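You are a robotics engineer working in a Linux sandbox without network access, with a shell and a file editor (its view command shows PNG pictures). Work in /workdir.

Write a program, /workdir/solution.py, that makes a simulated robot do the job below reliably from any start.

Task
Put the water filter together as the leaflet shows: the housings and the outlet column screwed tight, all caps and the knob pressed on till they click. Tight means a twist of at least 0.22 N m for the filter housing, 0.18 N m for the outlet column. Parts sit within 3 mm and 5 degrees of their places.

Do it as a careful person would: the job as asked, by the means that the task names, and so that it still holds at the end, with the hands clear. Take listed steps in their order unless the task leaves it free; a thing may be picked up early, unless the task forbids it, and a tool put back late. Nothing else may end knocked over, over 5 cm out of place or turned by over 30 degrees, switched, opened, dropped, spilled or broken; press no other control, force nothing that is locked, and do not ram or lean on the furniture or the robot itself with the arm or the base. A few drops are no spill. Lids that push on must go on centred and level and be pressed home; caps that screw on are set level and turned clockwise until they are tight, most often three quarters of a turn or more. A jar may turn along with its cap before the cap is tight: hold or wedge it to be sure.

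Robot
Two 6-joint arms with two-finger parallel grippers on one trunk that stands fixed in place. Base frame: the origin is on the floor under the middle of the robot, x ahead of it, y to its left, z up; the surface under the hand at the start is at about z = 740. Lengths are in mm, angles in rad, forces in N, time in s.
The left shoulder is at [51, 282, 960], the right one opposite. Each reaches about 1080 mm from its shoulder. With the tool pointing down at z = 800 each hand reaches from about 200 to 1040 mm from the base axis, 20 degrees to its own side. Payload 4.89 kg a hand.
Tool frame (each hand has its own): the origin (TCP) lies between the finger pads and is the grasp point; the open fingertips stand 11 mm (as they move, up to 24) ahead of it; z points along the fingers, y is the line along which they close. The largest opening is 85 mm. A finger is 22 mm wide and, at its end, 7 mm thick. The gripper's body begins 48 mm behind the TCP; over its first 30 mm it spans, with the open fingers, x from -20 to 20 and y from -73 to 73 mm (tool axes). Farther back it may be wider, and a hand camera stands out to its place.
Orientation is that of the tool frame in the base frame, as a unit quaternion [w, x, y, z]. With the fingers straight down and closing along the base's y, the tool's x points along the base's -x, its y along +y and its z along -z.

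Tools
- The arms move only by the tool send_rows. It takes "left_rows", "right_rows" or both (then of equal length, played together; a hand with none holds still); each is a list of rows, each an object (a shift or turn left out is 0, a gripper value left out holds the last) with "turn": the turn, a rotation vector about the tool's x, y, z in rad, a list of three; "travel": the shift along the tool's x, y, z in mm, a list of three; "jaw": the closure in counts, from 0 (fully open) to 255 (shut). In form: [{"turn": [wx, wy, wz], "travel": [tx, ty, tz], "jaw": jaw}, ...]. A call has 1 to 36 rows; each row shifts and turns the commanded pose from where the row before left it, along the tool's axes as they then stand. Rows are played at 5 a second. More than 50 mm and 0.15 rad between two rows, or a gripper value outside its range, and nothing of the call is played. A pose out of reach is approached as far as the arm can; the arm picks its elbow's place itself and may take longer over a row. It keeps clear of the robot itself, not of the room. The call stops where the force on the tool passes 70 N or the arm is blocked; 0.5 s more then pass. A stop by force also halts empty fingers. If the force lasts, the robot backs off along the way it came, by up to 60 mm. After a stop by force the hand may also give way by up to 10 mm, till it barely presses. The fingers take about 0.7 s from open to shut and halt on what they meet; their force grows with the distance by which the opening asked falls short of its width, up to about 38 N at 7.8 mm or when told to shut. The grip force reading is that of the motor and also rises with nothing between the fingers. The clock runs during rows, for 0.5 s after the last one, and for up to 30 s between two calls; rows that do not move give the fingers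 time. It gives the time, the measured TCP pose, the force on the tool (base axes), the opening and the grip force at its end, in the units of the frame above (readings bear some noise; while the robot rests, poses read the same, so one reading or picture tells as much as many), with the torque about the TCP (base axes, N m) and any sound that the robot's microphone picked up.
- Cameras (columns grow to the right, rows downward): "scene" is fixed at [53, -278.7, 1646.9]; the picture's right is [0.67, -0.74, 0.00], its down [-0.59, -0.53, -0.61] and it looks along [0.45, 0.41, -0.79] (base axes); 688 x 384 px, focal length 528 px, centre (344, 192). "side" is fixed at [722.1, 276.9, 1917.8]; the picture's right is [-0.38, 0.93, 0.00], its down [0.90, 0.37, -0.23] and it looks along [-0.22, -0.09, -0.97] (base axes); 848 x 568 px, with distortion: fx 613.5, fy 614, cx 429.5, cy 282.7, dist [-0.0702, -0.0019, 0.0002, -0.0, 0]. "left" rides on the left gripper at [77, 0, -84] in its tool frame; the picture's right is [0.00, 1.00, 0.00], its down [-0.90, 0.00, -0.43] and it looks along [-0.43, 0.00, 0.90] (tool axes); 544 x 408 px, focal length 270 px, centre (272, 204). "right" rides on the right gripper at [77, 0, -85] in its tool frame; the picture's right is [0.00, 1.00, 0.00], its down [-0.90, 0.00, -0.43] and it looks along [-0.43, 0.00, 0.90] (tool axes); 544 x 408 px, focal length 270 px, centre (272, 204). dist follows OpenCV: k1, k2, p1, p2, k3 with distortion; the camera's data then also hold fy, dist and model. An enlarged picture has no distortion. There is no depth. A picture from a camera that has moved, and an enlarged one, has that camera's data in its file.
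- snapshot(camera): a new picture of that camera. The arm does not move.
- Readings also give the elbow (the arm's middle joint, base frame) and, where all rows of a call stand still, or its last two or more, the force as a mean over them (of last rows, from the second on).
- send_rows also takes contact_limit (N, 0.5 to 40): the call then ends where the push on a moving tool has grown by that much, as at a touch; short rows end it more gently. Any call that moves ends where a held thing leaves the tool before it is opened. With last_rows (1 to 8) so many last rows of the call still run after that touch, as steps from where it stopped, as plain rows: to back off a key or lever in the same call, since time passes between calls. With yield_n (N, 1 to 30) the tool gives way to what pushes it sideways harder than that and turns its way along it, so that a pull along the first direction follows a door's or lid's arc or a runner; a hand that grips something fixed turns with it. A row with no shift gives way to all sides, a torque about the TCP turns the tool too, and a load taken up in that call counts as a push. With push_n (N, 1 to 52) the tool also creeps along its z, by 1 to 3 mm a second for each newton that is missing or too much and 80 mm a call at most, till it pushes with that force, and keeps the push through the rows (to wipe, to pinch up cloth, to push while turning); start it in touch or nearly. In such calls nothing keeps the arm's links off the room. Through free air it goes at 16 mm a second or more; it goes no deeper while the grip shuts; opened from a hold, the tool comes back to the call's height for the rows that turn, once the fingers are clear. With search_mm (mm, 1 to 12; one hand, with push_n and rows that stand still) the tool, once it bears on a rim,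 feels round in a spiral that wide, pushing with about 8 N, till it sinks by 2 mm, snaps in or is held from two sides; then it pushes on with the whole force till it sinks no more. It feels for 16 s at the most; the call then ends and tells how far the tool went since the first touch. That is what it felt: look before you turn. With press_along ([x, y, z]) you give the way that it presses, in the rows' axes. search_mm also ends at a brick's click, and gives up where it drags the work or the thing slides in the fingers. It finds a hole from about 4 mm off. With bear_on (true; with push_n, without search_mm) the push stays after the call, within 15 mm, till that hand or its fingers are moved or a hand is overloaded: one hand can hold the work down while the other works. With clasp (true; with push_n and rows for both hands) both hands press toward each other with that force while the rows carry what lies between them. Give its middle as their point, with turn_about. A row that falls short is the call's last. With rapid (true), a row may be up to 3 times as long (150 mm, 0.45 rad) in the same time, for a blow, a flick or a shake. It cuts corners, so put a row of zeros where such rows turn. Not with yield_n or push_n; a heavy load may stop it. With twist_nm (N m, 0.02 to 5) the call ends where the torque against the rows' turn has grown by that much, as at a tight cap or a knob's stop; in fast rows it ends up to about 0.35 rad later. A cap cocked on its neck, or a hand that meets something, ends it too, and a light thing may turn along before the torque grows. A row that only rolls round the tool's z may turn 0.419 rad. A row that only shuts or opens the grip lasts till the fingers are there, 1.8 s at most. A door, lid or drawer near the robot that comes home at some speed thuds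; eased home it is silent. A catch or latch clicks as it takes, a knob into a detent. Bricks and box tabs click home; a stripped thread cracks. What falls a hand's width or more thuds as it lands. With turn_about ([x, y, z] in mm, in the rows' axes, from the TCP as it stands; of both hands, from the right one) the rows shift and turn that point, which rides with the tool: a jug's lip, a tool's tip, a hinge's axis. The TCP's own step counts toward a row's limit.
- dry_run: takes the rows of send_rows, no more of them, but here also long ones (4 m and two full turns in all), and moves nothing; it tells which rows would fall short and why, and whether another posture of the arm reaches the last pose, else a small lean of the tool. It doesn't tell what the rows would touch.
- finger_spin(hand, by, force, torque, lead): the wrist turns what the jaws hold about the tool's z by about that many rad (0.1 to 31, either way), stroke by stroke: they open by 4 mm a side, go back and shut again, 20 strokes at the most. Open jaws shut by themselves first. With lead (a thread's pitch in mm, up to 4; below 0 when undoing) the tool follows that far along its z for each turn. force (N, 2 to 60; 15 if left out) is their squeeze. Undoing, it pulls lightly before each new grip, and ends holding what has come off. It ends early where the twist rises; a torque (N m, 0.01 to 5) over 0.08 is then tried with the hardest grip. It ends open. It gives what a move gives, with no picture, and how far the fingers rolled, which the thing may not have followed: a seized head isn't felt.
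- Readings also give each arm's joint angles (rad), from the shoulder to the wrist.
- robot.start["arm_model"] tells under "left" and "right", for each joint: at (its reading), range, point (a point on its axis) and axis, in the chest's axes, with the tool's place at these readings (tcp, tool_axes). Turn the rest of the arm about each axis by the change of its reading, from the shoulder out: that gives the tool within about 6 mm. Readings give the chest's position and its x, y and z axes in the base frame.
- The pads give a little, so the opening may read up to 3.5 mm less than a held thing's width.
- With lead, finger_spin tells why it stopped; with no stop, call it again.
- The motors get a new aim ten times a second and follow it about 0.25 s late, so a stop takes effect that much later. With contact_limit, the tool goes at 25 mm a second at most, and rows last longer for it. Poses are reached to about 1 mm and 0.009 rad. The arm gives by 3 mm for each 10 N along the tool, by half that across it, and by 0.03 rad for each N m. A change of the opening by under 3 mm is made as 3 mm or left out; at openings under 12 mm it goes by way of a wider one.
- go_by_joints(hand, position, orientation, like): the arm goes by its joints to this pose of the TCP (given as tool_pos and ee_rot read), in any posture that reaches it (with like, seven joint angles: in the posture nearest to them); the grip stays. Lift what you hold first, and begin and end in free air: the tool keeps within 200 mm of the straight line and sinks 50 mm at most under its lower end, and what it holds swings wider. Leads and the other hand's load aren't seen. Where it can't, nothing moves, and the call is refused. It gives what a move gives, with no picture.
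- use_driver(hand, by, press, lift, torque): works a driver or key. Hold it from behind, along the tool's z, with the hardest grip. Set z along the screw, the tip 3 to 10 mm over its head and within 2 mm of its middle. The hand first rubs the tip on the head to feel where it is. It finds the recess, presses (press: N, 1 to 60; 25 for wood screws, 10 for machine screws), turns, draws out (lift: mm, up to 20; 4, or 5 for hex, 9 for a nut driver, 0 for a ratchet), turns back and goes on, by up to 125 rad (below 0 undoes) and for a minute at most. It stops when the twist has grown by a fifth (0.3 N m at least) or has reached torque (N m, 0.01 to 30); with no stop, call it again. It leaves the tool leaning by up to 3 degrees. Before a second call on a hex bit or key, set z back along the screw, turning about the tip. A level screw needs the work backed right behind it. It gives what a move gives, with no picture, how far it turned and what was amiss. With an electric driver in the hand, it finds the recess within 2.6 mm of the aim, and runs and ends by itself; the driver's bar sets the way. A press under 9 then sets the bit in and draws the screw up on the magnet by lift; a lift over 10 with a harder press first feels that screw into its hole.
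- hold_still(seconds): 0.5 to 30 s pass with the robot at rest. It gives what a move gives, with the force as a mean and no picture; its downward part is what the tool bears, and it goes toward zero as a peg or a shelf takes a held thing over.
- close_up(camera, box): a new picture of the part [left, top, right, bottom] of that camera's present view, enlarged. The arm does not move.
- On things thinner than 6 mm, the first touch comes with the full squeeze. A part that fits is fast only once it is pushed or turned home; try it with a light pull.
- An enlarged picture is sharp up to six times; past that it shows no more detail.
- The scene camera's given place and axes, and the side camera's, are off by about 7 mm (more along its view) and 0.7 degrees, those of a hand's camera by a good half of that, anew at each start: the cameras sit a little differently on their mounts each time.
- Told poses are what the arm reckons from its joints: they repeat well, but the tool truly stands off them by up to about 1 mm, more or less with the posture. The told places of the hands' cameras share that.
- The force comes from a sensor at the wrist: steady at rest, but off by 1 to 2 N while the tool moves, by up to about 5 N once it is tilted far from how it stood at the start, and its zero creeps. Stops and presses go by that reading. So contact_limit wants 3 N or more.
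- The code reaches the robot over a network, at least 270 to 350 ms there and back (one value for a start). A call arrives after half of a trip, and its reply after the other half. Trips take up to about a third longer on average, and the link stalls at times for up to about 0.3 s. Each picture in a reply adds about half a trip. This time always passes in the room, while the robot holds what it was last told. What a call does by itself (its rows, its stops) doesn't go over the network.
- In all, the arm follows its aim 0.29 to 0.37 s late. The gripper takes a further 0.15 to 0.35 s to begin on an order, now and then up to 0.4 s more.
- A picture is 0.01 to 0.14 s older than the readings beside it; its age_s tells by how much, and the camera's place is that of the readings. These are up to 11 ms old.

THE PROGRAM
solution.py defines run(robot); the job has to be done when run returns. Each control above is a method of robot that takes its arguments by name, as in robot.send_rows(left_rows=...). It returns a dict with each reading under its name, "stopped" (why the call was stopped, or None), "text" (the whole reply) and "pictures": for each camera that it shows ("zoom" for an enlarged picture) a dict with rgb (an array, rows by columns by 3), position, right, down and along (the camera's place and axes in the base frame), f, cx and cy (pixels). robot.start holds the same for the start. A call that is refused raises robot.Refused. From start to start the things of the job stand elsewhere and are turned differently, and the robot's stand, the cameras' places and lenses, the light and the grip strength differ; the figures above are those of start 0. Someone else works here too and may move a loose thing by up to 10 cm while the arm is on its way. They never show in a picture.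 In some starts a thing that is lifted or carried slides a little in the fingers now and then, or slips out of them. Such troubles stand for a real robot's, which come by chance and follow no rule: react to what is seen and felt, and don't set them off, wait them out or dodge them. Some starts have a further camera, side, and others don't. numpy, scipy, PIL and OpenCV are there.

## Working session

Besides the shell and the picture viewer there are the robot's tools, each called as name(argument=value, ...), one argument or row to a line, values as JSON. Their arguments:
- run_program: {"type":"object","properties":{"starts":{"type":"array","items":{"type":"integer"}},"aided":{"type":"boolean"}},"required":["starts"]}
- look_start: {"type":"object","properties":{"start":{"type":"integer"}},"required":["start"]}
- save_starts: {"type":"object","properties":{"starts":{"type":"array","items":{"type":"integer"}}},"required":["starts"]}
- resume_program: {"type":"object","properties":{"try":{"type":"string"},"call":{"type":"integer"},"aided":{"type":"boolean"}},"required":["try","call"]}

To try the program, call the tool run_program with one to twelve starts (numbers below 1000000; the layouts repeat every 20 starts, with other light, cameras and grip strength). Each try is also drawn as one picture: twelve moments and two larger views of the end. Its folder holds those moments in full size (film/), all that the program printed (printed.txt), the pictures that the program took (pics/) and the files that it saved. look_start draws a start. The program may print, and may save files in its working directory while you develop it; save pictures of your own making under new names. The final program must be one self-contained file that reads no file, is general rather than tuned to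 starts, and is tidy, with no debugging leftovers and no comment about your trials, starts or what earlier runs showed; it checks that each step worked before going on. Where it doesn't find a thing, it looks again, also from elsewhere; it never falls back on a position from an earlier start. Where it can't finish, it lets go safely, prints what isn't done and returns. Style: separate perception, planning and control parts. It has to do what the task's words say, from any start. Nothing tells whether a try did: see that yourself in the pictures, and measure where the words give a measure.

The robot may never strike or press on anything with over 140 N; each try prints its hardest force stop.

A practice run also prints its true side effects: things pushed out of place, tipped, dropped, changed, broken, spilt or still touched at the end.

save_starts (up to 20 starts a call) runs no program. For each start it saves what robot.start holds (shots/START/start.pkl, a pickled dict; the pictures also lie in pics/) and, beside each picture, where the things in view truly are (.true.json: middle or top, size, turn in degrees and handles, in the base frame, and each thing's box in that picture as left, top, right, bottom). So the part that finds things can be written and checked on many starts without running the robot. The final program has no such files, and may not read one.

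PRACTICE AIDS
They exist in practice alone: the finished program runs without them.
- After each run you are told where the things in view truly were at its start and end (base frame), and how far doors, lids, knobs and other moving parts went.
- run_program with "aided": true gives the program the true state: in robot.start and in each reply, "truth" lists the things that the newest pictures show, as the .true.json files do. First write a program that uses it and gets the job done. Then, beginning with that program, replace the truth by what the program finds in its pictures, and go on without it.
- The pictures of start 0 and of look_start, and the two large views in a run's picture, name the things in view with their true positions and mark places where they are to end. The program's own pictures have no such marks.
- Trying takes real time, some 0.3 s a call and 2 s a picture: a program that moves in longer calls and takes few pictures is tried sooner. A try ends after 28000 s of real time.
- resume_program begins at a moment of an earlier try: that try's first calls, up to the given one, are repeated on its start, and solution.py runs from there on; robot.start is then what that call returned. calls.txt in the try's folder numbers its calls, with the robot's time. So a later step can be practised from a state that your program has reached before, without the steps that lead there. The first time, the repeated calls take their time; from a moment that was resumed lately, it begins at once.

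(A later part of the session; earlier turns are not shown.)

```bash
cd /workdir && cat src/00_head.py src/50_job.py src/90_run.py
```

```text
"""Puts the water filter together as its leaflet shows.

The file has four parts: the kit's geometry, perception, planning and control.
Lengths are in mm and angles in rad, in the robot's base frame unless said otherwise.
"""
import contextlib
import functools
import itertools
import math
from dataclasses import dataclass, field, replace

import cv2
import numpy as np
from scipy import ndimage
from scipy.optimize import least_squares
from scipy.spatial.transform import Rotation

TABLE_Z = 740.0
UP = np.array([0.0, 0.0, 1.0])
DOWN = np.diag([-1.0, 1.0, -1.0])
HANDS = ("left", "right")


def unit(v):
    v = np.asarray(v, float)
    return v / np.linalg.norm(v, axis=-1, keepdims=True)


def dot(a, b):
    return (a * b).sum(-1)


def turn(vector):
    return Rotation.from_rotvec(vector).as_matrix()


def turn_of(matrix):
    return Rotation.from_matrix(matrix).as_rotvec()


def heading(yaw):
    return np.array([math.cos(yaw), math.sin(yaw), 0.0])


def yaw_of(v):
    return math.atan2(v[1], v[0])


def wrap(angle):
    return (angle + math.pi) % (2 * math.pi) - math.pi


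def at_height(p, z):
    return np.array([p[0], p[1], z], float)


def flat_distance(a, b):
    return math.hypot(a[0] - b[0], a[1] - b[1])


def turn_onto(a, b):
    """The least rotation that takes direction a to direction b."""
    axis = np.cross(a, b)
    sine = np.linalg.norm(axis)
    if sine < 1e-9:
        other = UP if abs(a[2]) < 0.9 else heading(0)
        return np.eye(3) if a @ b > 0 else turn(math.pi * unit(np.cross(a, other)))
    return turn(axis / sine * math.atan2(sine, a @ b))


@dataclass
class Pose:
    p: np.ndarray
    R: np.ndarray = field(default_factory=lambda: np.eye(3))

    def __matmul__(self, other):
        return Pose(self.p + self.R @ other.p, self.R @ other.R)

    def inverse(self):
        return Pose(-self.R.T @ self.p, self.R.T)

    def to_world(self, points):
        return np.asarray(points, float) @ self.R.T + self.p

    def to_local(self, points):
        return (np.asarray(points, float) - self.p) @ self.R

    def shifted(self, by):
        return Pose(self.p + by, self.R)

    @property
    def axis(self):
        return self.R[:, 2]

    @property
    def lean(self):
        return math.acos(np.clip(self.R[2, 2], -1, 1))


def angle_between(a, b):
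    return float(np.linalg.norm(turn_of(a.R @ b.R.T)))


# ======================================================================================
# Control: the job
# ======================================================================================

NEAR_ROW, FAR_ROW = (380.0, 0.26), (600.0, 0.12)
MOST_ATTEMPTS = 12
SNAP_FORCE = 36.0
MOST_SEARCHES = 4
LEAST_SCORE, SURE_SCORE = 0.25, 0.45


def hands_by_side(point):
    return HANDS[::-1] if point[1] < -120 else HANDS


class Job:
    def __init__(self, robot):
        self.arms = {hand: Arm(robot, hand) for hand in HANDS}
        chest = Pose(np.array(robot.start["chest position"], float), np.array(robot.start["chest axes"], float).T)
        self.kinematics = {hand: Kinematics(robot.start["arm_model"][hand], chest) for hand in HANDS}
        self.scene = self.planner = self.tone = self.busy = None
        self.last_seen, self.mistaken = {}, []
        self.searches, self.least_support = 0, LEAST_SUPPORT

    # ---- getting about ----

    def travel(self, arm, goal, opening=None, without=None):
        body = loaded_skin(*arm.load) if arm.load else hand_skin(round(max(arm.opening, opening or 0.0)))
        try:
            legs = self.planner.route(arm.hand, arm.aim, goal, body, without)
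        except NoWay:
            legs = None
        if legs is None or not arm.follow(legs, opening):
            self.planner.shunned.append((arm.hand, goal))
            raise Setback(f"the {arm.hand} arm did not get there: {arm.stopped or 'the way is barred'}")

    def park(self, arm):
        self.travel(arm, self.planner.rest[arm.hand])

    def use(self, hand):
        """The arm of that hand, once the other is out of its way."""
        if self.busy not in (None, hand):
            self.park(self.arms[self.busy])
        self.busy = hand
        return self.arms[hand]

    # ---- finding things ----

    def overview(self):
        """Wide views of the whole table, from high over it."""
        def view_from(arm, row, y, roll=0.0):
            x, pitch = row
            arm.move(Pose(np.array([x, y, SURVEY_Z]), turn((roll, 0, 0)) @ tool_rotation(0, pitch)), 45.0)
            return arm.look()

        left, right = self.arms.values()
        views = [view_from(right, row, y) for row, y in ((NEAR_ROW, -80), (FAR_ROW, -80), (FAR_ROW, -330), (NEAR_ROW, -330))]
        inner = [view_from(left, row, 200) for row in (FAR_ROW, NEAR_ROW)]
        table = Survey(inner, {"left": table_tone(inner)}).table_top()
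        y = min(480.0, table.at.p[1] + table.half[1] - 200)
        return views + inner + [view_from(left, row, y, 0.2) for row in (NEAR_ROW, FAR_ROW)]

    def calibration_views(self, arm):
        """Close views of the boss nearest to the arm, with the wrist turned, from two heights."""
        shoulder = self.kinematics[arm.hand].points[0]
        bosses = [self.scene.base.to_world((x, 0, BOSS_TOP)) for x in BOSS_X]
        boss = bosses[1] if arm.hand == "left" else min(bosses, key=lambda p: flat_distance(p, shoulder))
        stations = []
        for heights, yaws in (((960, 930), (-1.5, 0, 1.5)), ((860, 885, 905), (1.5, 0, -1.5))):
            options = [[Pose(at_height(boss, z), tool_rotation(yaw)) for yaw in yaws] for z in heights]
            options = [[pose for pose, room in zip(poses, self.planner.clearance(arm.hand, poses, hand_skin(85))[0])
                        if room > 12] for poses in options]
            views = []
            for pose in max(options, key=len):
                self.travel(arm, pose)
                views += [arm.look(boss, size) for size in ((72, 200) if pose.p[2] > 920 else (72,))]
            stations.append(views)
        return stations

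    def survey(self):
        """Finds the table and the base, calibrates the cameras on the base, then finds the parts."""
        views = self.overview()
        self.tone = {hand: table_tone([view for view in views if view.hand == hand]) for hand in HANDS}
        survey = Survey(views, self.tone)
        table = survey.table_top()
        fit = survey.base(within(table, 0), BASE_MODEL)
        if fit is None or fit.support < LEAST_SUPPORT:
            raise NoWay("the filter's base is not to be seen")
        base = fit.pose
        survey.ignore(placed([SLAB], base))
        leaflets = survey.leaflets(table)
        self.scene = Scene(table, leaflets, base, survey.heights(table, leaflets + placed([SLAB], base)))
        self.planner, self.busy = Planner(self.scene, self.kinematics), "left"
        for hand in ("right", "left"):
            arm = self.use(hand)
            own = [view for view in views if view.hand == hand]
            arm.correction, base = calibrate(self.calibration_views(arm) + [[view] for view in own], base)
            for view in own:
                view.pose = view.told @ arm.correction
        survey = Survey(views, self.tone)
        table = survey.table_top()
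        survey.ignore(placed([SLAB], base))
        leaflets = survey.leaflets(table)
        parts, heights = survey.kit(table, base, leaflets)
        self.scene = self.planner.scene = Scene(table, leaflets, base, heights)
        self.scene.add_kit(parts, heights)

    def look_round(self, points):
        """Wide views of the table round the points, each by a hand that gets there."""
        views = []
        for point in points:
            for hand in hands_by_side(point):
                pose = self.planner.viewpoint(hand, point)
                if pose is not None:
                    views += self.look_from(hand, pose)
                    break
        return views

    def look_from(self, hand, pose, *zoom):
        """A list with the view from that tool pose; it is empty if the hand does not get there."""
        with contextlib.suppress(Setback):
            arm = self.use(hand)
            self.travel(arm, pose, None if arm.load else FULL_OPENING)
            return [arm.look(*zoom)]
        return []

    def inspect(self, guess):
        """What close views from several sides make of a part that wide views have hinted at."""
        kind, (middle, size) = guess.kind, close_view(guess)
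        options = [(hand, self.planner.standpoints(hand, middle)) for hand in hands_by_side(middle)]
        hand, poses = max(options, key=lambda option: len(option[1]))
        views = [view for pose in poses for view in self.look_from(hand, pose, middle, 1.3 * size + 30)]
        return Search(views, self.tone, kind, self.scene).made_out(guess) if views else guess

    def search(self, kind):
        """Looks for a part that is not where it was: first round that place, then all over the table.

        Each search takes its views from somewhat other places than the one before, and is content with less.
        """
        near, table = self.last_seen.get(kind, self.scene.base.p), self.scene.table
        across = np.arange(self.scene.left_wall - 200, -450, -260)
        rounds = ([near + (dx, dy, 0) for dx, dy in ((70, 90), (-90, 0), (70, -90))],
                  [np.array([table.at.p[0] + dx, y, TABLE_Z]) for y in across for dx in (-170, 110)])
        views, found, shift = [], [], 60.0 * heading(2.4 * self.searches) * (self.searches > 0)
        self.searches += 1
        for points, reach in zip(rounds, (260.0, 2000.0)):
            views += self.look_round(np.array(points) + shift)
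            expected = within(table, -10) * ramp(np.linalg.norm(GRID - at_height(near, TABLE_Z), axis=2), reach + 60, reach)
            expected *= np.where(self.scene.relief.heights > 45, 0.5, 1.0)
            guesses = Search(views, self.tone, kind, self.scene).guesses(expected) if views else []
            for guess in sorted((guess for guess in guesses if guess.score > 0.1), key=self.credit, reverse=True)[:3]:
                found.append(self.inspect(guess))
                if self.credit(found[-1]) > SURE_SCORE:
                    self.scene.loose.append(at_rest(found[-1]))
                    return
        found = [part for part in found if part.score > max(LEAST_SCORE * 0.7 ** (self.searches - 1), 0.15)]
        if found:
            self.scene.loose.append(at_rest(max(found, key=self.credit)))

    def credit(self, part):
        """A part's score, less for each time that such a part was taken to be at that place and was not."""
        doubts = sum(other.kind is part.kind and flat_distance(other.middle, part.middle) < 12 for other in self.mistaken)
        return part.score * 0.75 ** doubts

    def strike_off(self, part):
        self.scene.loose.remove(part)
        self.mistaken.append(part)
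        self.last_seen[part.kind] = part.middle

    def accepts(self, fit):
        """Whether a fit is good enough. Edges may be faint, so each refusal lowers the bar for the rest of the step."""
        if fit.support >= self.least_support:
            return True
        self.least_support = max(0.8 * self.least_support, LEAST_SUPPORT / 2)
        return False

    def sight(self, arm, part):
        """Measures a loose part from over it; one that is not there is struck off."""
        kind = part.kind
        view = arm.look(*close_view(part))
        fit = fit_part(part, [view], 10.0, self.scene.things(part))
        if not self.accepts(fit):
            self.strike_off(part)
            raise Setback(f"the {kind.name} is not where it was")
        part.pose = fit.pose
        if kind.socket and abs(part.pose.axis[2]) > 0.6:
            standing = part if part.pose.axis[2] > 0 else part.upended
            part.pose = (standing.upended if shows_socket(view, standing) else standing).pose

    def sight_load(self, arm):
        """Measures how the part lies in the fingers; tells whether it was made out."""
        kind = arm.load[0]
        if not self.grips(arm):
            raise Slip(f"the {kind.name} has slipped out")
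        size = 150 if kind is SPOUT else math.hypot(2 * kind.radius, 0.7 * kind.height) + 22
        fit = fit_held(arm.look(arm.carried.middle, size), arm.pose, kind, arm.grasp)
        if not self.accepts(fit):
            return False
        arm.load = kind, fit.pose
        return True

    def sight_seated(self, arm, step):
        """The fit of the step's part on its guide."""
        seat = seat_pose(self.scene.base, step, step.seat)
        self.hover_over(arm, Part(step.kind, seat.shifted(UP * (step.rest - step.seat))))
        return fit_seated(arm.look(*close_view(Part(step.kind, seat))), step.kind, seat, self.scene.things())

    def sight_guide(self, arm, step):
        """The base's pose as the guide of this step shows it; None if the guide is not where it was."""
        base, stack = self.scene.base, self.scene.assembly(step.x)
        view = arm.look(seat_pose(base, step, step.entry).p, 2 * step.guide.radius + 50)
        others = placed([piece for piece in self.scene.assembly() if all(piece is not own for own in stack)], base)
        whole, guide = fit_guide(view, base, stack, step.guide, others + arm.carried.pieces)
        if not self.accepts(whole) or flat_distance(whole.pose.p, base.p) > 5:
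            return None
        self.scene.base = Pose(at_height(whole.pose.p, TABLE_Z), base.R)
        return Pose(at_height(guide.p, TABLE_Z), base.R)

    def find_base(self):
        """Looks for the base round where it was."""
        near, views = self.scene.base.p, []
        allowed = np.linalg.norm(GRID - at_height(near, TABLE_Z), axis=2) < 220
        for offsets in (((40, 90), (40, -90)), ((-90, 0), (140, 0))):
            views += self.look_round([near + (dx, dy, 0) for dx, dy in offsets])
            fit = Survey(views, self.tone).base(allowed, self.scene.assembly()) if views else None
            if fit is not None and fit.support >= LEAST_SUPPORT:
                self.scene.base = Pose(at_height(fit.pose.p, TABLE_Z), fit.pose.R)
                return
        raise Setback("the filter's base is not to be seen")

    # ---- handling ----

    @staticmethod
    def grips(arm):
        return -4.5 < arm.opening - grip_width(*arm.load) < 3

    def roll_out(self, arm, nudge):
        """Rolls a part out of a tight place, each stroke ending before its top leaves the fingertips."""
        part, thought, rolled = nudge.part, nudge.part.middle, 0.0
        self.travel(arm, nudge.start.shifted(UP * RAISE), 50.0)
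        self.sight(arm, part)
        arm.set_opening(0.0)
        start = nudge.start.shifted(nudge.way * (nudge.way @ (part.middle - thought)) + UP * 8)
        while rolled < ROLL:
            overlap = min(nudge.overlap + rolled, FINGER_WIDTH - 2)
            arm.move(start.shifted(nudge.way * (nudge.overlap + rolled - overlap)), 15.0)
            if not arm.lower(12.0, 4.0, 2.0):
                break
            stroke = min(overlap - 1, ROLL - rolled + 0.1)
< truncated lines 353-373 >
...something on the way to the {kind.name}")
        deeper = (0.4 + 4 * part.pose.lean) * (kind is SEAL)
        if kind.is_ring and arm.lower(arm.pose.p[2] - pick.p[2] + 4.5, 5.0, 2.0):
            pick, deeper = Pose(at_height(pick.p, max(arm.pose.p[2] + SEAL.tips, pick.p[2] - 1.5)), pick.R), 0.0
        arm.settle(pick.shifted(-UP * deeper), 0.7 if kind.holder else 1.3, within_height=0.4 if kind.is_ring else 1.5)
        off = arm.pose.inverse() @ pick
        arm.grasp = Pose(off.p * (1, 0, 1), turn(turn_of(off.R) * (0, 1, 0))) @ transfer.hold
        arm.set_opening(kind.width - kind.squash if kind.squash else 0.0)
        arm.load, arm.heard = (kind, arm.grasp), ""
        if not self.grips(arm):
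            arm.load = None
            arm.set_opening(transfer.opening)
            self.strike_off(part)
            arm.rise(rise)
            raise Setback(f"the fingers missed the {kind.name}")
        self.scene.loose.remove(part)
        self.mistaken = [other for other in self.mistaken if other.kind is not kind]
        self.last_seen[kind] = part.middle
        arm.rise(RAISE)
        return True

    def carry(self, arm, goal):
        """Takes the held part there, and keeps in mind where it would have fallen."""
        kind, hold = arm.load
        start = arm.carried.middle
        try:
            self.travel(arm, goal)
        finally:
            end = Part(kind, arm.pose @ hold).middle
            self.last_seen[kind] = end if arm.stopped else (start + end) / 2

    def release(self, arm, spare=11.0):
        width, arm.load = grip_width(*arm.load), None
        arm.set_opening(width + spare)

    def hover_over(self, arm, part):
        """Brings the open hand over a part that it has let go of; tells how far over its grasp it then is."""
        tool = min(tools_for(part.kind, part.pose, arm.grasp), key=lambda option: angle_between(option, arm.aim))
        self.travel(arm, tool.shifted(UP * approach_rise(part)), max(part.kind.width + 14, 36.0))
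        return approach_rise(part)

    def put_down(self, arm, place, anyhow=False):
        """Stands or lays the held part on the table at a planned tool pose; anyhow, on whatever is there."""
        kind, planned = arm.load
        goal = place @ planned
        self.carry(arm, place.shifted(UP * RAISE))
        self.sight_load(arm)
        hold = arm.load[1]
        rotation = turn_onto(place.R @ hold.axis, goal.axis) @ place.R
        place = Pose(goal.p - rotation @ hold.p, rotation)
        self.last_seen[kind] = goal.p
        arm.move(place.shifted(UP * RAISE))
        arm.lower(RAISE - 10, 8.0, 5.0) or arm.lower(40.0, 5.0, 2.5)
        part = arm.carried
        if part.level > 8 and not anyhow:
            self.planner.shunned_spots.append(part.middle)
            arm.rise(RAISE)
            raise Setback(f"something is in the way of the {kind.name}")
        self.release(arm, 16.0)
        self.scene.loose.append(Part(kind, Pose(at_height(part.pose.p, goal.p[2]), goal.R)))
        arm.rise(RAISE + 20)

    def insert(self, arm, step, base):
        """Brings the held part onto its guide and down as far as it goes lightly; tells whether it went on.

        A seal is held by its wall, so it goes only as far as to where the inner finger touches the boss.
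        """
        kind, hold = arm.load
        seat = seat_pose(base, step, step.entry + 4)
        rotation = seat.R @ hold.R.T if kind is SPOUT else turn_onto(arm.aim.R @ hold.axis, UP) @ arm.aim.R
        start = Pose(seat.p - rotation @ hold.p, rotation)
        if kind is SEAL:
            start = start.shifted(UP * max(step.entry + 5 - fingertip_height(start, kind), 0.0))
        arm.move(Pose(at_height(start.p, arm.aim.p[2]), rotation))
        if not arm.lower(arm.aim.p[2] - start.p[2], 8.0, 5.0):
            arm.settle(start, 0.35, hold.p)
            arm.lower(arm.pose.p[2] - start.p[2] + step.entry + 4 - step.rest + 3.5)
        if kind is SEAL:
            return fingertip_height(arm.pose, kind) < step.entry + 3.0
        depth = min((step.entry - step.rest) / 2, 6.0)
        if step.entry - depth < self.foot(arm) < step.entry + 2.5 and not kind.is_ring:
            arm.push(10.0, 1.0, search_mm=3)
        elif step.fixing == "slide" and self.foot(arm) > step.seat + 2:
            arm.push(14.0, 1.0 + (self.foot(arm) - step.seat) / 14)
        return self.foot(arm) < (step.seat + 8 if step.fixing == "slide" else step.entry - depth)

    @staticmethod
    def foot(arm):
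        return arm.carried.pose.p[2] - TABLE_Z

    def poise(self, arm, step, side, inward):
        """Brings the shut fingertips over the part's top, that much nearer to the guide than on the seated part.

        Tells the pose at which they would lie on the seated part.
        """
        touch = self.planner.touch(arm.hand, step, arm.aim, side)
        to_guide = heading(yaw_of(seat_pose(self.scene.base, step, step.seat).p - touch.p))
        start = touch.shifted(UP * 30 + inward * to_guide)
        self.travel(arm, start, 0.0)
        arm.settle(start, 0.6 if step.is_pierced else 2.0)
        return touch

    def press(self, arm, step, force, side=0.0, draw=0.0):
        """Presses on the part's top with the shut fingertips; tells how far over its seat it then stands.

        With draw, they begin that much nearer to the guide, and wipe outward first.
        """
        touch = self.poise(arm, step, side, draw)
        if arm.lower(36.0, 5.0) and force:
            if draw:
                arm.push(6.0, 2.0, at_height(touch.p - arm.pose.p, 0.0))
            arm.push(force, 2.0)
            arm.rise(6.0)
            arm.lower(16.0, 5.0, 2.0)
        height = arm.pose.p[2] - touch.p[2]
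        arm.rise(30.0)
        return height

    def centre(self, arm, step, pose):
        """Presses a seal that hangs off its boss flat on the boss's top, and draws it to the middle."""
        shift = at_height(seat_pose(self.scene.base, step, step.seat).p - pose.p, 0.0)
        self.poise(arm, step, yaw_of(-pose.axis), np.linalg.norm(shift) + 16 * pose.lean)
        if arm.lower(16.0, 5.0):
            arm.push(6.0, 1.0)
            arm.push(6.0, 3.0, shift)
        arm.rise(30.0)

    def mount(self, arm, step):
        """Brings the held part onto its guide."""
        for _ in range(4):
            cost, place = self.planner.best_mount(arm.hand, step, arm.load[1], None)
            if not np.isfinite(cost):
                break
            hover = place.shifted(UP * hover_rise(step, arm.load[1], self.planner.stack_top(step)))
            self.carry(arm, hover)
            if not self.sight_load(arm) or step.fixing == "screw" and not along_tool(arm.load[1]):
                raise Setback(f"the {step.kind.name} has slid in the fingers")
            base = self.sight_guide(arm, step)
            self.last_seen[step.kind] = arm.carried.middle
            if base is None:
                self.find_base()
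                self.use(arm.hand)
                continue
            try:
                if self.insert(arm, step, base):
                    return
            except Slip:
                arm.move(Pose(at_height(arm.aim.p, hover.p[2]), arm.aim.R))
                return
            arm.move(Pose(at_height(arm.aim.p, hover.p[2]), arm.aim.R), 15.0)
        raise Setback(f"the {step.kind.name} does not go on")

    # ---- fixing a part that is on its guide; each tells False if the part is not there after all ----

    def snap(self, arm, step):
        """Presses a cap on till it clicks, and again if it pops off."""
        if arm.load:
            arm.push(SNAP_FORCE, 2.4)
            self.release(arm)
            arm.rise(RAISE)
        for force in (SNAP_FORCE, 45.0, 30.0, 45.0):
            height = self.press(arm, step, 0.0 if arm.latched else force)
            if arm.latched or height < -2.5:
                break
        if height > 2.0:
            arm.heard = ""
            raise Setback(f"the {step.kind.name} is not home")
        return height > -2.5

    def screw(self, arm, step):
        """Turns the part on its thread until it is tight; one that binds early is undone and taken off."""
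        kind, turns = step.kind, (step.rest - step.seat + 1) / step.lead * 2 * math.pi
        if not arm.load:
            fit = self.sight_seated(arm, step)
            if not self.accepts(fit):
                return False
            arm.lower(self.hover_over(arm, Part(kind, fit.pose)), 10.0, 5.0)
        arm.load = None
        tight = any(arm.spin(by, step.lead, step.torque) for by in (min(turns, 30.0), 5.0, 5.0, 5.0))
        arm.rise(RAISE)
        height = self.press(arm, step, 0.0)
        if tight and height > 2.5:
            stuck = Part(kind, seat_pose(self.scene.base, step, step.seat + height))
            arm.lower(self.hover_over(arm, stuck), 10.0, 5.0)
            arm.spin(-min(turns, 30.0), -step.lead, 1.5 * step.torque)
            arm.set_opening(0.0)
            arm.load = kind, arm.grasp
            arm.rise(self.planner.stack_top(step) + 22 - self.foot(arm), 10.0)
            self.recover()
            return False
        if not tight and height > -2.5:
            raise Setback(f"the {kind.name} is not tight")
        return tight

    def let_go(self, arm, step):
        """Lets a part slide or drop to its seat, and helps it on until it is seen there.

        A part that stays high counts as loose again.
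        """
        kind, seat, height = step.kind, seat_pose(self.scene.base, step, step.seat), np.inf
        if arm.load:
            self.release(arm, 8.0 if kind.aside else 11.0)
            arm.rise(RAISE)
        for presses_left in reversed(range(9 if kind is SEAL else 4)):
            fit = self.sight_seated(arm, step)
            level = fit.pose.p[2] < seat.p[2] + 2.4 and fit.pose.lean < 0.065
            if level and fit.support >= (LEAST_SUPPORT if abs(height) < 2.0 else SURE_SUPPORT):
                return kind is not SPOUT or self.aim_spout(arm, seat, fit.pose)
            if fit.support < (SURE_SUPPORT if height < -2.5 else LEAST_SUPPORT / 2) or not presses_left:
                break
            if kind is SEAL and flat_distance(fit.pose.p, seat.p) > 1.8 and not level:
                self.centre(arm, step, fit.pose)
            else:
                high_side = yaw_of(-fit.pose.R[:, 0] if kind is SPOUT else -fit.pose.axis)
                height = self.press(arm, step, 14.0, high_side, 14 * fit.pose.lean * (kind is SEAL and not level))
        if fit.support >= (SURE_SUPPORT if height < -2.5 else LEAST_SUPPORT):
            self.scene.loose.append(at_rest(Part(kind, fit.pose)))
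        return False

    def aim_spout(self, arm, seat, pose):
        """Turns the seated spout to its bearing with a finger on either side of its arm, and feels that it is there."""
        for _ in range(3):
            askew = wrap(yaw_of(pose.R[:, 0]) - yaw_of(seat.R[:, 0]))
            arc = self.planner.swing(arm.hand, seat, askew)
            if arc is None:
                if abs(askew) < 0.06:
                    return True
                raise NoWay("no room to turn the spout")
            self.travel(arm, arc[0].shifted(UP * RAISE), SWING_OPENING)
            felt = False
            if not arm.lower(RAISE, 5.0, 5.0):
                arm.set_opening(SPOUT_ARM + 3)
                arm.follow([arc])
                arm.settle(arc[-1], 0.5)
                arm.set_opening(SPOUT_ARM - 2.5)
                felt = arm.opening > SPOUT_ARM - 1.3
                arm.set_opening(SWING_OPENING)
            arm.rise(RAISE)
            if felt:
                return True
            pose = self.inspect(Part(SPOUT, seat)).pose
            self.use(arm.hand)
        raise Setback("the spout does not point to the front")

    # ---- the steps ----

    def recover(self):
        """Leaves the hand empty: a part that is still held is put on a free spot or, failing that, on what is under it."""
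        arm = self.arms[self.busy]
        for anyhow in (False, False, True):
            if arm.load and self.grips(arm):
                with contextlib.suppress(Setback, NoWay):
                    self.sight_load(arm)
                    self.put_down(arm, self.planner.setting_down(arm.hand, *arm.load, arm.pose.p), anyhow)
        with contextlib.suppress(Setback):
            if arm.load and self.grips(arm):
                arm.lower(arm.carried.level + 5, 5.0, 5.0)
                self.last_seen[arm.load[0]] = arm.carried.middle
            if arm.load:
                self.release(arm)
                arm.rise(RAISE)

    def fetch(self, step):
        """Takes a part one transfer on; tells whether it is then on its guide."""
        if not self.scene.loose_of(step.kind):
            raise (Setback if self.searches < MOST_SEARCHES else NoWay)(f"the {step.kind.name} is not to be seen")
        move = self.planner.next_move(step, self.busy)
        arm = self.use(move.hand)
        if isinstance(move, Nudge):
            self.roll_out(arm, move)
        elif self.take(arm, move):
            if not move.staged:
                self.mount(arm, step)
                return True
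            self.put_down(arm, move.place)
        return False

    def do(self, step):
        fix = {"snap": self.snap, "screw": self.screw}.get(step.fixing, self.let_go)
        on_guide, self.planner.shunned = False, []
        self.searches, self.least_support = 0, LEAST_SUPPORT
        for _ in range(MOST_ATTEMPTS):
            try:
                if not on_guide and self.scene.lacks(step.kind):
                    self.search(step.kind)
                if ring := self.scene.lies_seated(step):
                    self.scene.loose.remove(ring)
                    break
                on_guide = on_guide or self.fetch(step)
                on_guide = on_guide and fix(self.arms[self.busy], step)
                if on_guide:
                    break
            except Setback as setback:
                print(f"Trying again: {setback}.")
                if not on_guide:
                    self.recover()
        else:
            raise NoWay(f"the {step.kind.name} could not be fitted")
        self.scene.fitted.append(Part(step.kind, seat_pose(Pose(np.zeros(3)), step, step.seat)))

    def withdraw(self):
        """Lets go of what is held and takes the hand clear of the work."""
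        if self.planner is not None:
            with contextlib.suppress(Setback, NoWay):
                self.recover()
            with contextlib.suppress(Setback, NoWay):
                self.park(self.arms[self.busy])


def run(robot):
    job, steps = Job(robot), leaflet_steps()
    try:
        job.survey()
        while steps:
            job.do(steps[0])
            steps.pop(0)
        print("The filter is put together.")
    except (Setback, NoWay, robot.Refused) as trouble:
        print(f"Stopped: {trouble}. Not fitted: {', '.join(step.kind.name for step in steps)}.")
    job.withdraw()
```

```bash
cd /workdir && sed -n 250,280p src/50_job.py; echo -----; cat src/40_control.py; cat dev/ed.py; sed -n 60,80p dev/log.py
```

```text
                break
            stroke = min(overlap - 1, ROLL - rolled + 0.1)
            arm.move(arm.aim.shifted(nudge.way * 2 * stroke), 3.0)
            arm.rise(8.0)
            rolled += stroke
        arm.rise(RAISE)
        self.scene.loose.remove(part)
        self.last_seen[part.kind] = part.middle + nudge.way * rolled

    def take(self, arm, transfer):
        """Picks the part up; tells False if it stands so far from where it was thought that a new plan is needed."""
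        part, kind, rise = transfer.part, transfer.part.kind, approach_rise(transfer.part)
        self.travel(arm, transfer.pick.shifted(UP * rise), transfer.opening)
        self.sight(arm, part)
        pick = min(tools_for(kind, part.pose, transfer.hold), key=lambda tool: angle_between(tool, transfer.pick), default=None)
        if pick is None or flat_distance(pick.p, transfer.pick.p) > 6 or angle_between(pick, transfer.pick) > 0.3:
            return False
        arm.move(pick.shifted(UP * rise))
        if arm.lower(rise, 10.0, 5.0) and arm.pose.p[2] > pick.p[2] + 2.5:
            self.strike_off(part)
            self.planner.shunned.append((arm.hand, pick))
            arm.rise(rise)
            raise Setback(f"the fingers met something on the way to the {kind.name}")
        deeper = (0.4 + 4 * part.pose.lean) * (kind is SEAL)
        if kind.is_ring and arm.lower(arm.pose.p[2] - pick.p[2] + 4.5, 5.0, 2.0):
            pick, deeper = Pose(at_height(pick.p, max(arm.pose.p[2] + SEAL.tips, pick.p[2] - 1.5)), pick.R), 0.0
        arm.settle(pick.shifted(-UP * deeper), 0.7 if kind.holder else 1.3, within_height=0.4 if kind.is_ring else 1.5)
        off = arm.pose.inverse() @ pick
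        arm.grasp = Pose(off.p * (1, 0, 1), turn(turn_of(off.R) * (0, 1, 0))) @ transfer.hold
        arm.set_opening(kind.width - kind.squash if kind.squash else 0.0)
        arm.load, arm.heard = (kind, arm.grasp), ""
-----


# ======================================================================================
# Control: one arm
# ======================================================================================

MOST_ROWS = 36
STILL = {"travel": [0.0, 0.0, 0.0]}


class Setback(Exception):
    """Something went otherwise than planned; the step can be tried again."""


class Slip(Setback):
    """The held part has left the fingers."""


class Arm:
    """Moves one hand. aim is the pose last commanded, pose the one measured.

    load is (kind, hold), the hold being the part's pose in the tool's frame; grasp is the hold as it was taken.
    """

    def __init__(self, robot, hand):
        self.robot, self.hand = robot, hand
        self.correction, self.load, self.grasp, self.heard = Pose(np.zeros(3)), None, None, ""
        self.note(robot.start)
        self.aim, self.asked_opening = self.pose, self.opening

    def note(self, reply):
        w, x, y, z = reply[f"{self.hand}_ee_rot"]
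        self.pose = Pose(np.array(reply[f"{self.hand}_tool_pos"], float), Rotation.from_quat([x, y, z, w]).as_matrix())
        self.opening, self.grip = reply[f"{self.hand}_opening"], reply[f"{self.hand}_grasp_force"]
        self.stopped = reply["stopped"]
        self.heard += str(reply.get("heard") or "")

    def jaw(self, opening):
        self.asked_opening = opening
        return round(255 * (1 - min(opening, FULL_OPENING) / FULL_OPENING))

    def play(self, rows, **options):
        for first in range(0, len(rows), MOST_ROWS):
            self.note(self.robot.send_rows(**{f"{self.hand}_rows": rows[first:first + MOST_ROWS]}, **options))
            if self.load and "left the tool" in (self.stopped or ""):
                kind, self.load, self.aim = self.load[0], None, self.pose
                raise Slip(f"the {kind.name} has slipped out")
            if self.stopped:
                break

    def follow(self, legs, opening=None, **options):
        """Goes along lists of poses, pausing between them; tells whether it got to the end."""
        rows = []
        for leg in legs:
            if np.linalg.norm(leg[-1].p - self.aim.p) < 0.02 and np.allclose(leg[-1].R, self.aim.R, atol=2e-4):
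                continue
            rows += [STILL] * bool(rows)
            for pose in leg:
                change, self.aim = self.aim.inverse() @ pose, pose
                rows.append({"travel": change.p.tolist(), "turn": turn_of(change.R).tolist()})
        if opening is not None and opening != self.asked_opening:
            rows = [dict((rows or [STILL])[0], jaw=self.jaw(opening))] + rows[1:]
        if not rows:
            return True
        self.play(rows, **options)
        error = self.aim.inverse() @ self.pose
        apart, twisted = np.linalg.norm(error.p), np.linalg.norm(turn_of(error.R))
        if self.stopped or apart > 2.5 or twisted > 0.03:
            self.aim = self.pose
        return not self.stopped and apart < 22 and twisted < 0.1

    def move(self, goal, pace=30.0):
        if not self.follow([sweep(self.aim, goal, step=pace)]):
            raise Setback(f"the {self.hand} arm was held up: {self.stopped or 'it fell short'}")

    def rise(self, by, pace=20.0):
        self.move(self.aim.shifted(UP * by), pace)

    def lower(self, by, limit=7.0, pace=3.0):
        """Goes down gently until something is touched; tells whether that happened."""
        return not self.follow([sweep(self.aim, self.aim.shifted(-UP * by), step=pace)], contact_limit=limit)

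    def settle(self, goal, within, point=np.zeros(3), within_height=1.5):
        """Corrects the aim until a point of the tool's frame stands over where it does at the goal."""
        for _ in range(5):
            error, twist = goal.to_world(point) - self.pose.to_world(point), turn_of(goal.R @ self.pose.R.T)
            if math.hypot(*error[:2]) < within and abs(error[2]) < within_height and np.linalg.norm(twist) < 0.015:
                break
            gain = 0.7 if np.linalg.norm(error) < 1.5 else 1.0
            rotation = turn(0.8 * twist * (np.linalg.norm(twist) >= 0.012)) @ self.aim.R
            self.move(Pose(self.aim.to_world(point) + gain * error - rotation @ point, rotation))

    def push(self, force, seconds, shift=np.zeros(3), **options):
        """Pushes straight down with that force, while it shifts by so much."""
        count = round(5 * seconds)
        rows = [{"travel": (shift @ self.aim.R / count).tolist()}] * count
        self.play(rows, push_n=force, press_along=(-self.aim.R[2]).tolist(), **options)
        self.aim = self.pose

    def set_opening(self, opening):
        self.play([{"jaw": self.jaw(opening)}])

    def spin(self, by, lead, torque):
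        """Screws in what the fingers are round; tells whether the twist rose to the torque."""
        self.note(self.robot.finger_spin(hand=self.hand, by=by, force=25, torque=torque, lead=lead))
        self.aim, self.asked_opening = self.pose, self.opening
        return "twist" in (self.stopped or "")

    def look(self, point=None, size=None):
        """A view from the hand's camera: the whole of it, or enlarged to size mm round a point."""
        if point is None:
            picture = self.robot.snapshot(camera=self.hand)["pictures"][self.hand]
        else:
            q = (self.pose @ CAMERA @ self.correction).to_local(point)
            half = PICTURE_SIZE / 2 * np.clip(LENS_F * size / q[2] / PICTURE_SIZE[1], 0.17, 1.0)
            middle = np.clip(PICTURE_SIZE / 2 + LENS_F * q[:2] / q[2], half, PICTURE_SIZE - half)
            box = np.r_[middle - half, middle + half].tolist()
            picture = self.robot.close_up(camera=self.hand, box=box)["pictures"]["zoom"]
        in_view = placed(hand_model(self.opening + 1)[:7], self.pose)
        if point is None and self.load:
            in_view += self.carried.pieces
        return View(picture, self.hand, self.correction, in_view)

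    @property
    def latched(self):
        """Whether the part last taken has been heard to snap on, and not to pop off since."""
        return self.heard.rfind("snap") > self.heard.rfind("pop")

    @property
    def carried(self):
        kind, hold = self.load
        return Part(kind, self.pose @ hold)
def sub(f,a,b):
    f='/workdir/src/'+f.removesuffix('.py')+'.py' if '/' not in f else f
    s=open(f).read(); assert s.count(a)==1,(f,s.count(a),a); open(f,'w').write(s.replace(a,b))
def between(f,start,end,new):
    """replaces from start (inclusive) up to end (exclusive; None = end of file)"""
    f='/workdir/src/'+f.removesuffix('.py')+'.py' if '/' not in f else f
    s=open(f).read(); assert s.count(start)==1,(f,s.count(start),start); i=s.index(start); j=len(s) if end is None else s.index(end,i+1)
    open(f,'w').write(s[:i]+new+s[j:])
    n = _shot("guide", view, placed(stack, r[0].pose), others); _keep(n, view, base, stack, guide, others)
    _log("   guide", n, "d", r[0].pose.p - base.p, "alone", r[1].p - r[0].pose.p, "sup %.2f scale %.3f" % (r[0].support, r[0].scale))
def _a_seated(r, view, kind, seat, others):
    n = _shot("seated_" + kind.name, view, placed(kind.model, r.pose), others); _keep(n, view, kind, seat, list(others))
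    _log("   seated", n, "d", r.pose.p - seat.p, "turn", np.degrees(turn_of(r.pose.R @ seat.R.T)), "sup %.2f scale %.3f" % (r.support, r.scale))
_wrap(globals(), "fit_seated", _a_seated); _wrap(globals(), "shows_socket", lambda r, view, part: r and _log("   SOCKET"))
_wrap(globals(), "fit_part", _a_part); _wrap(globals(), "fit_held", _a_held); _wrap(globals(), "fit_guide", _a_guide)
_wrap(globals(), "calibrate", lambda r, st, b: _log("calibrated", [len(v) for v in st], r[0].p, np.degrees(turn_of(r[0].R)), r[1].p, "%.2f" % math.degrees(yaw_of(r[1].R[:, 0]))))
_wrap(Planner, "next_move", lambda T, s, step, *a: _log("NUDGE", T.part.kind.name, T.hand, T.start.p.round(), _ang(T.start), T.way, T.overlap) if isinstance(T, Nudge) else _log(T.part.kind.name, step.x, T.hand, "STAGE" if T.staged else "", T.pick.p.round(), _ang(T.pick), T.opening, "->", T.place.p.round(), _ang(T.place), "cost %.1f" % T.cost, "real %.0f" % (time.time() - _T0)))
_wrap(Job, "insert", lambda r, s, arm, step, place: _log("   insert", r, "foot %.1f" % s.foot(arm), "rest", step.rest))
_wrap(Job, "press", lambda r, s, arm, step, force, side=0, draw=0: _log("   press %.1f" % r, force, "draw %.1f" % draw, arm.heard))
_wrap(Job, "take", lambda r, s, arm, T: _log("   take", r, s.arms[T.hand].opening, s.arms[T.hand].grip))
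_wrap(Job, "centre", lambda r, s, arm, step, pose: _log("   centre"))
_wrap(Job, "find_base", lambda r, s: _log("   find_base", s.scene.base.p, "%.2f" % math.degrees(yaw_of(s.scene.base.R[:, 0]))))
_wrap(Job, "overview", lambda r, s: _keep("overview", r))
_brief = lambda p: "%s/%d:%.2f" % (p.middle.round().astype(int).tolist(), math.degrees(p.pose.lean), p.score)
_wrap(Survey, "find", lambda r, s, kind, expected, known, lying: isinstance(s, Search) or _log("   find", kind.name, *map(_brief, r[:kind.count + 1])))
_wrap(Search, "guesses", lambda r, s, expected: (_log("   guesses", s.kind.name, *map(_brief, r[:4])), _keep("search%d" % _CALLS[0], s.views, s.kind, s.known, _JOB[0].scene.lookalikes(s.kind), s.floors, expected.astype(np.float16))))
def _a_best(r, s, guess):
    n = [_shot("insp_" + s.kind.name, v, r.pieces, s.known) for v in s.views][0]; _keep("insp%d" % _CALLS[0], s.views, s.kind, s.known, _JOB[0].scene.lookalikes(s.kind), s.floors, guess.mark, [guess.pose])
    _log("   inspect", n, len(s.views), _brief(r), "rest", _brief(at_rest(r)))
```

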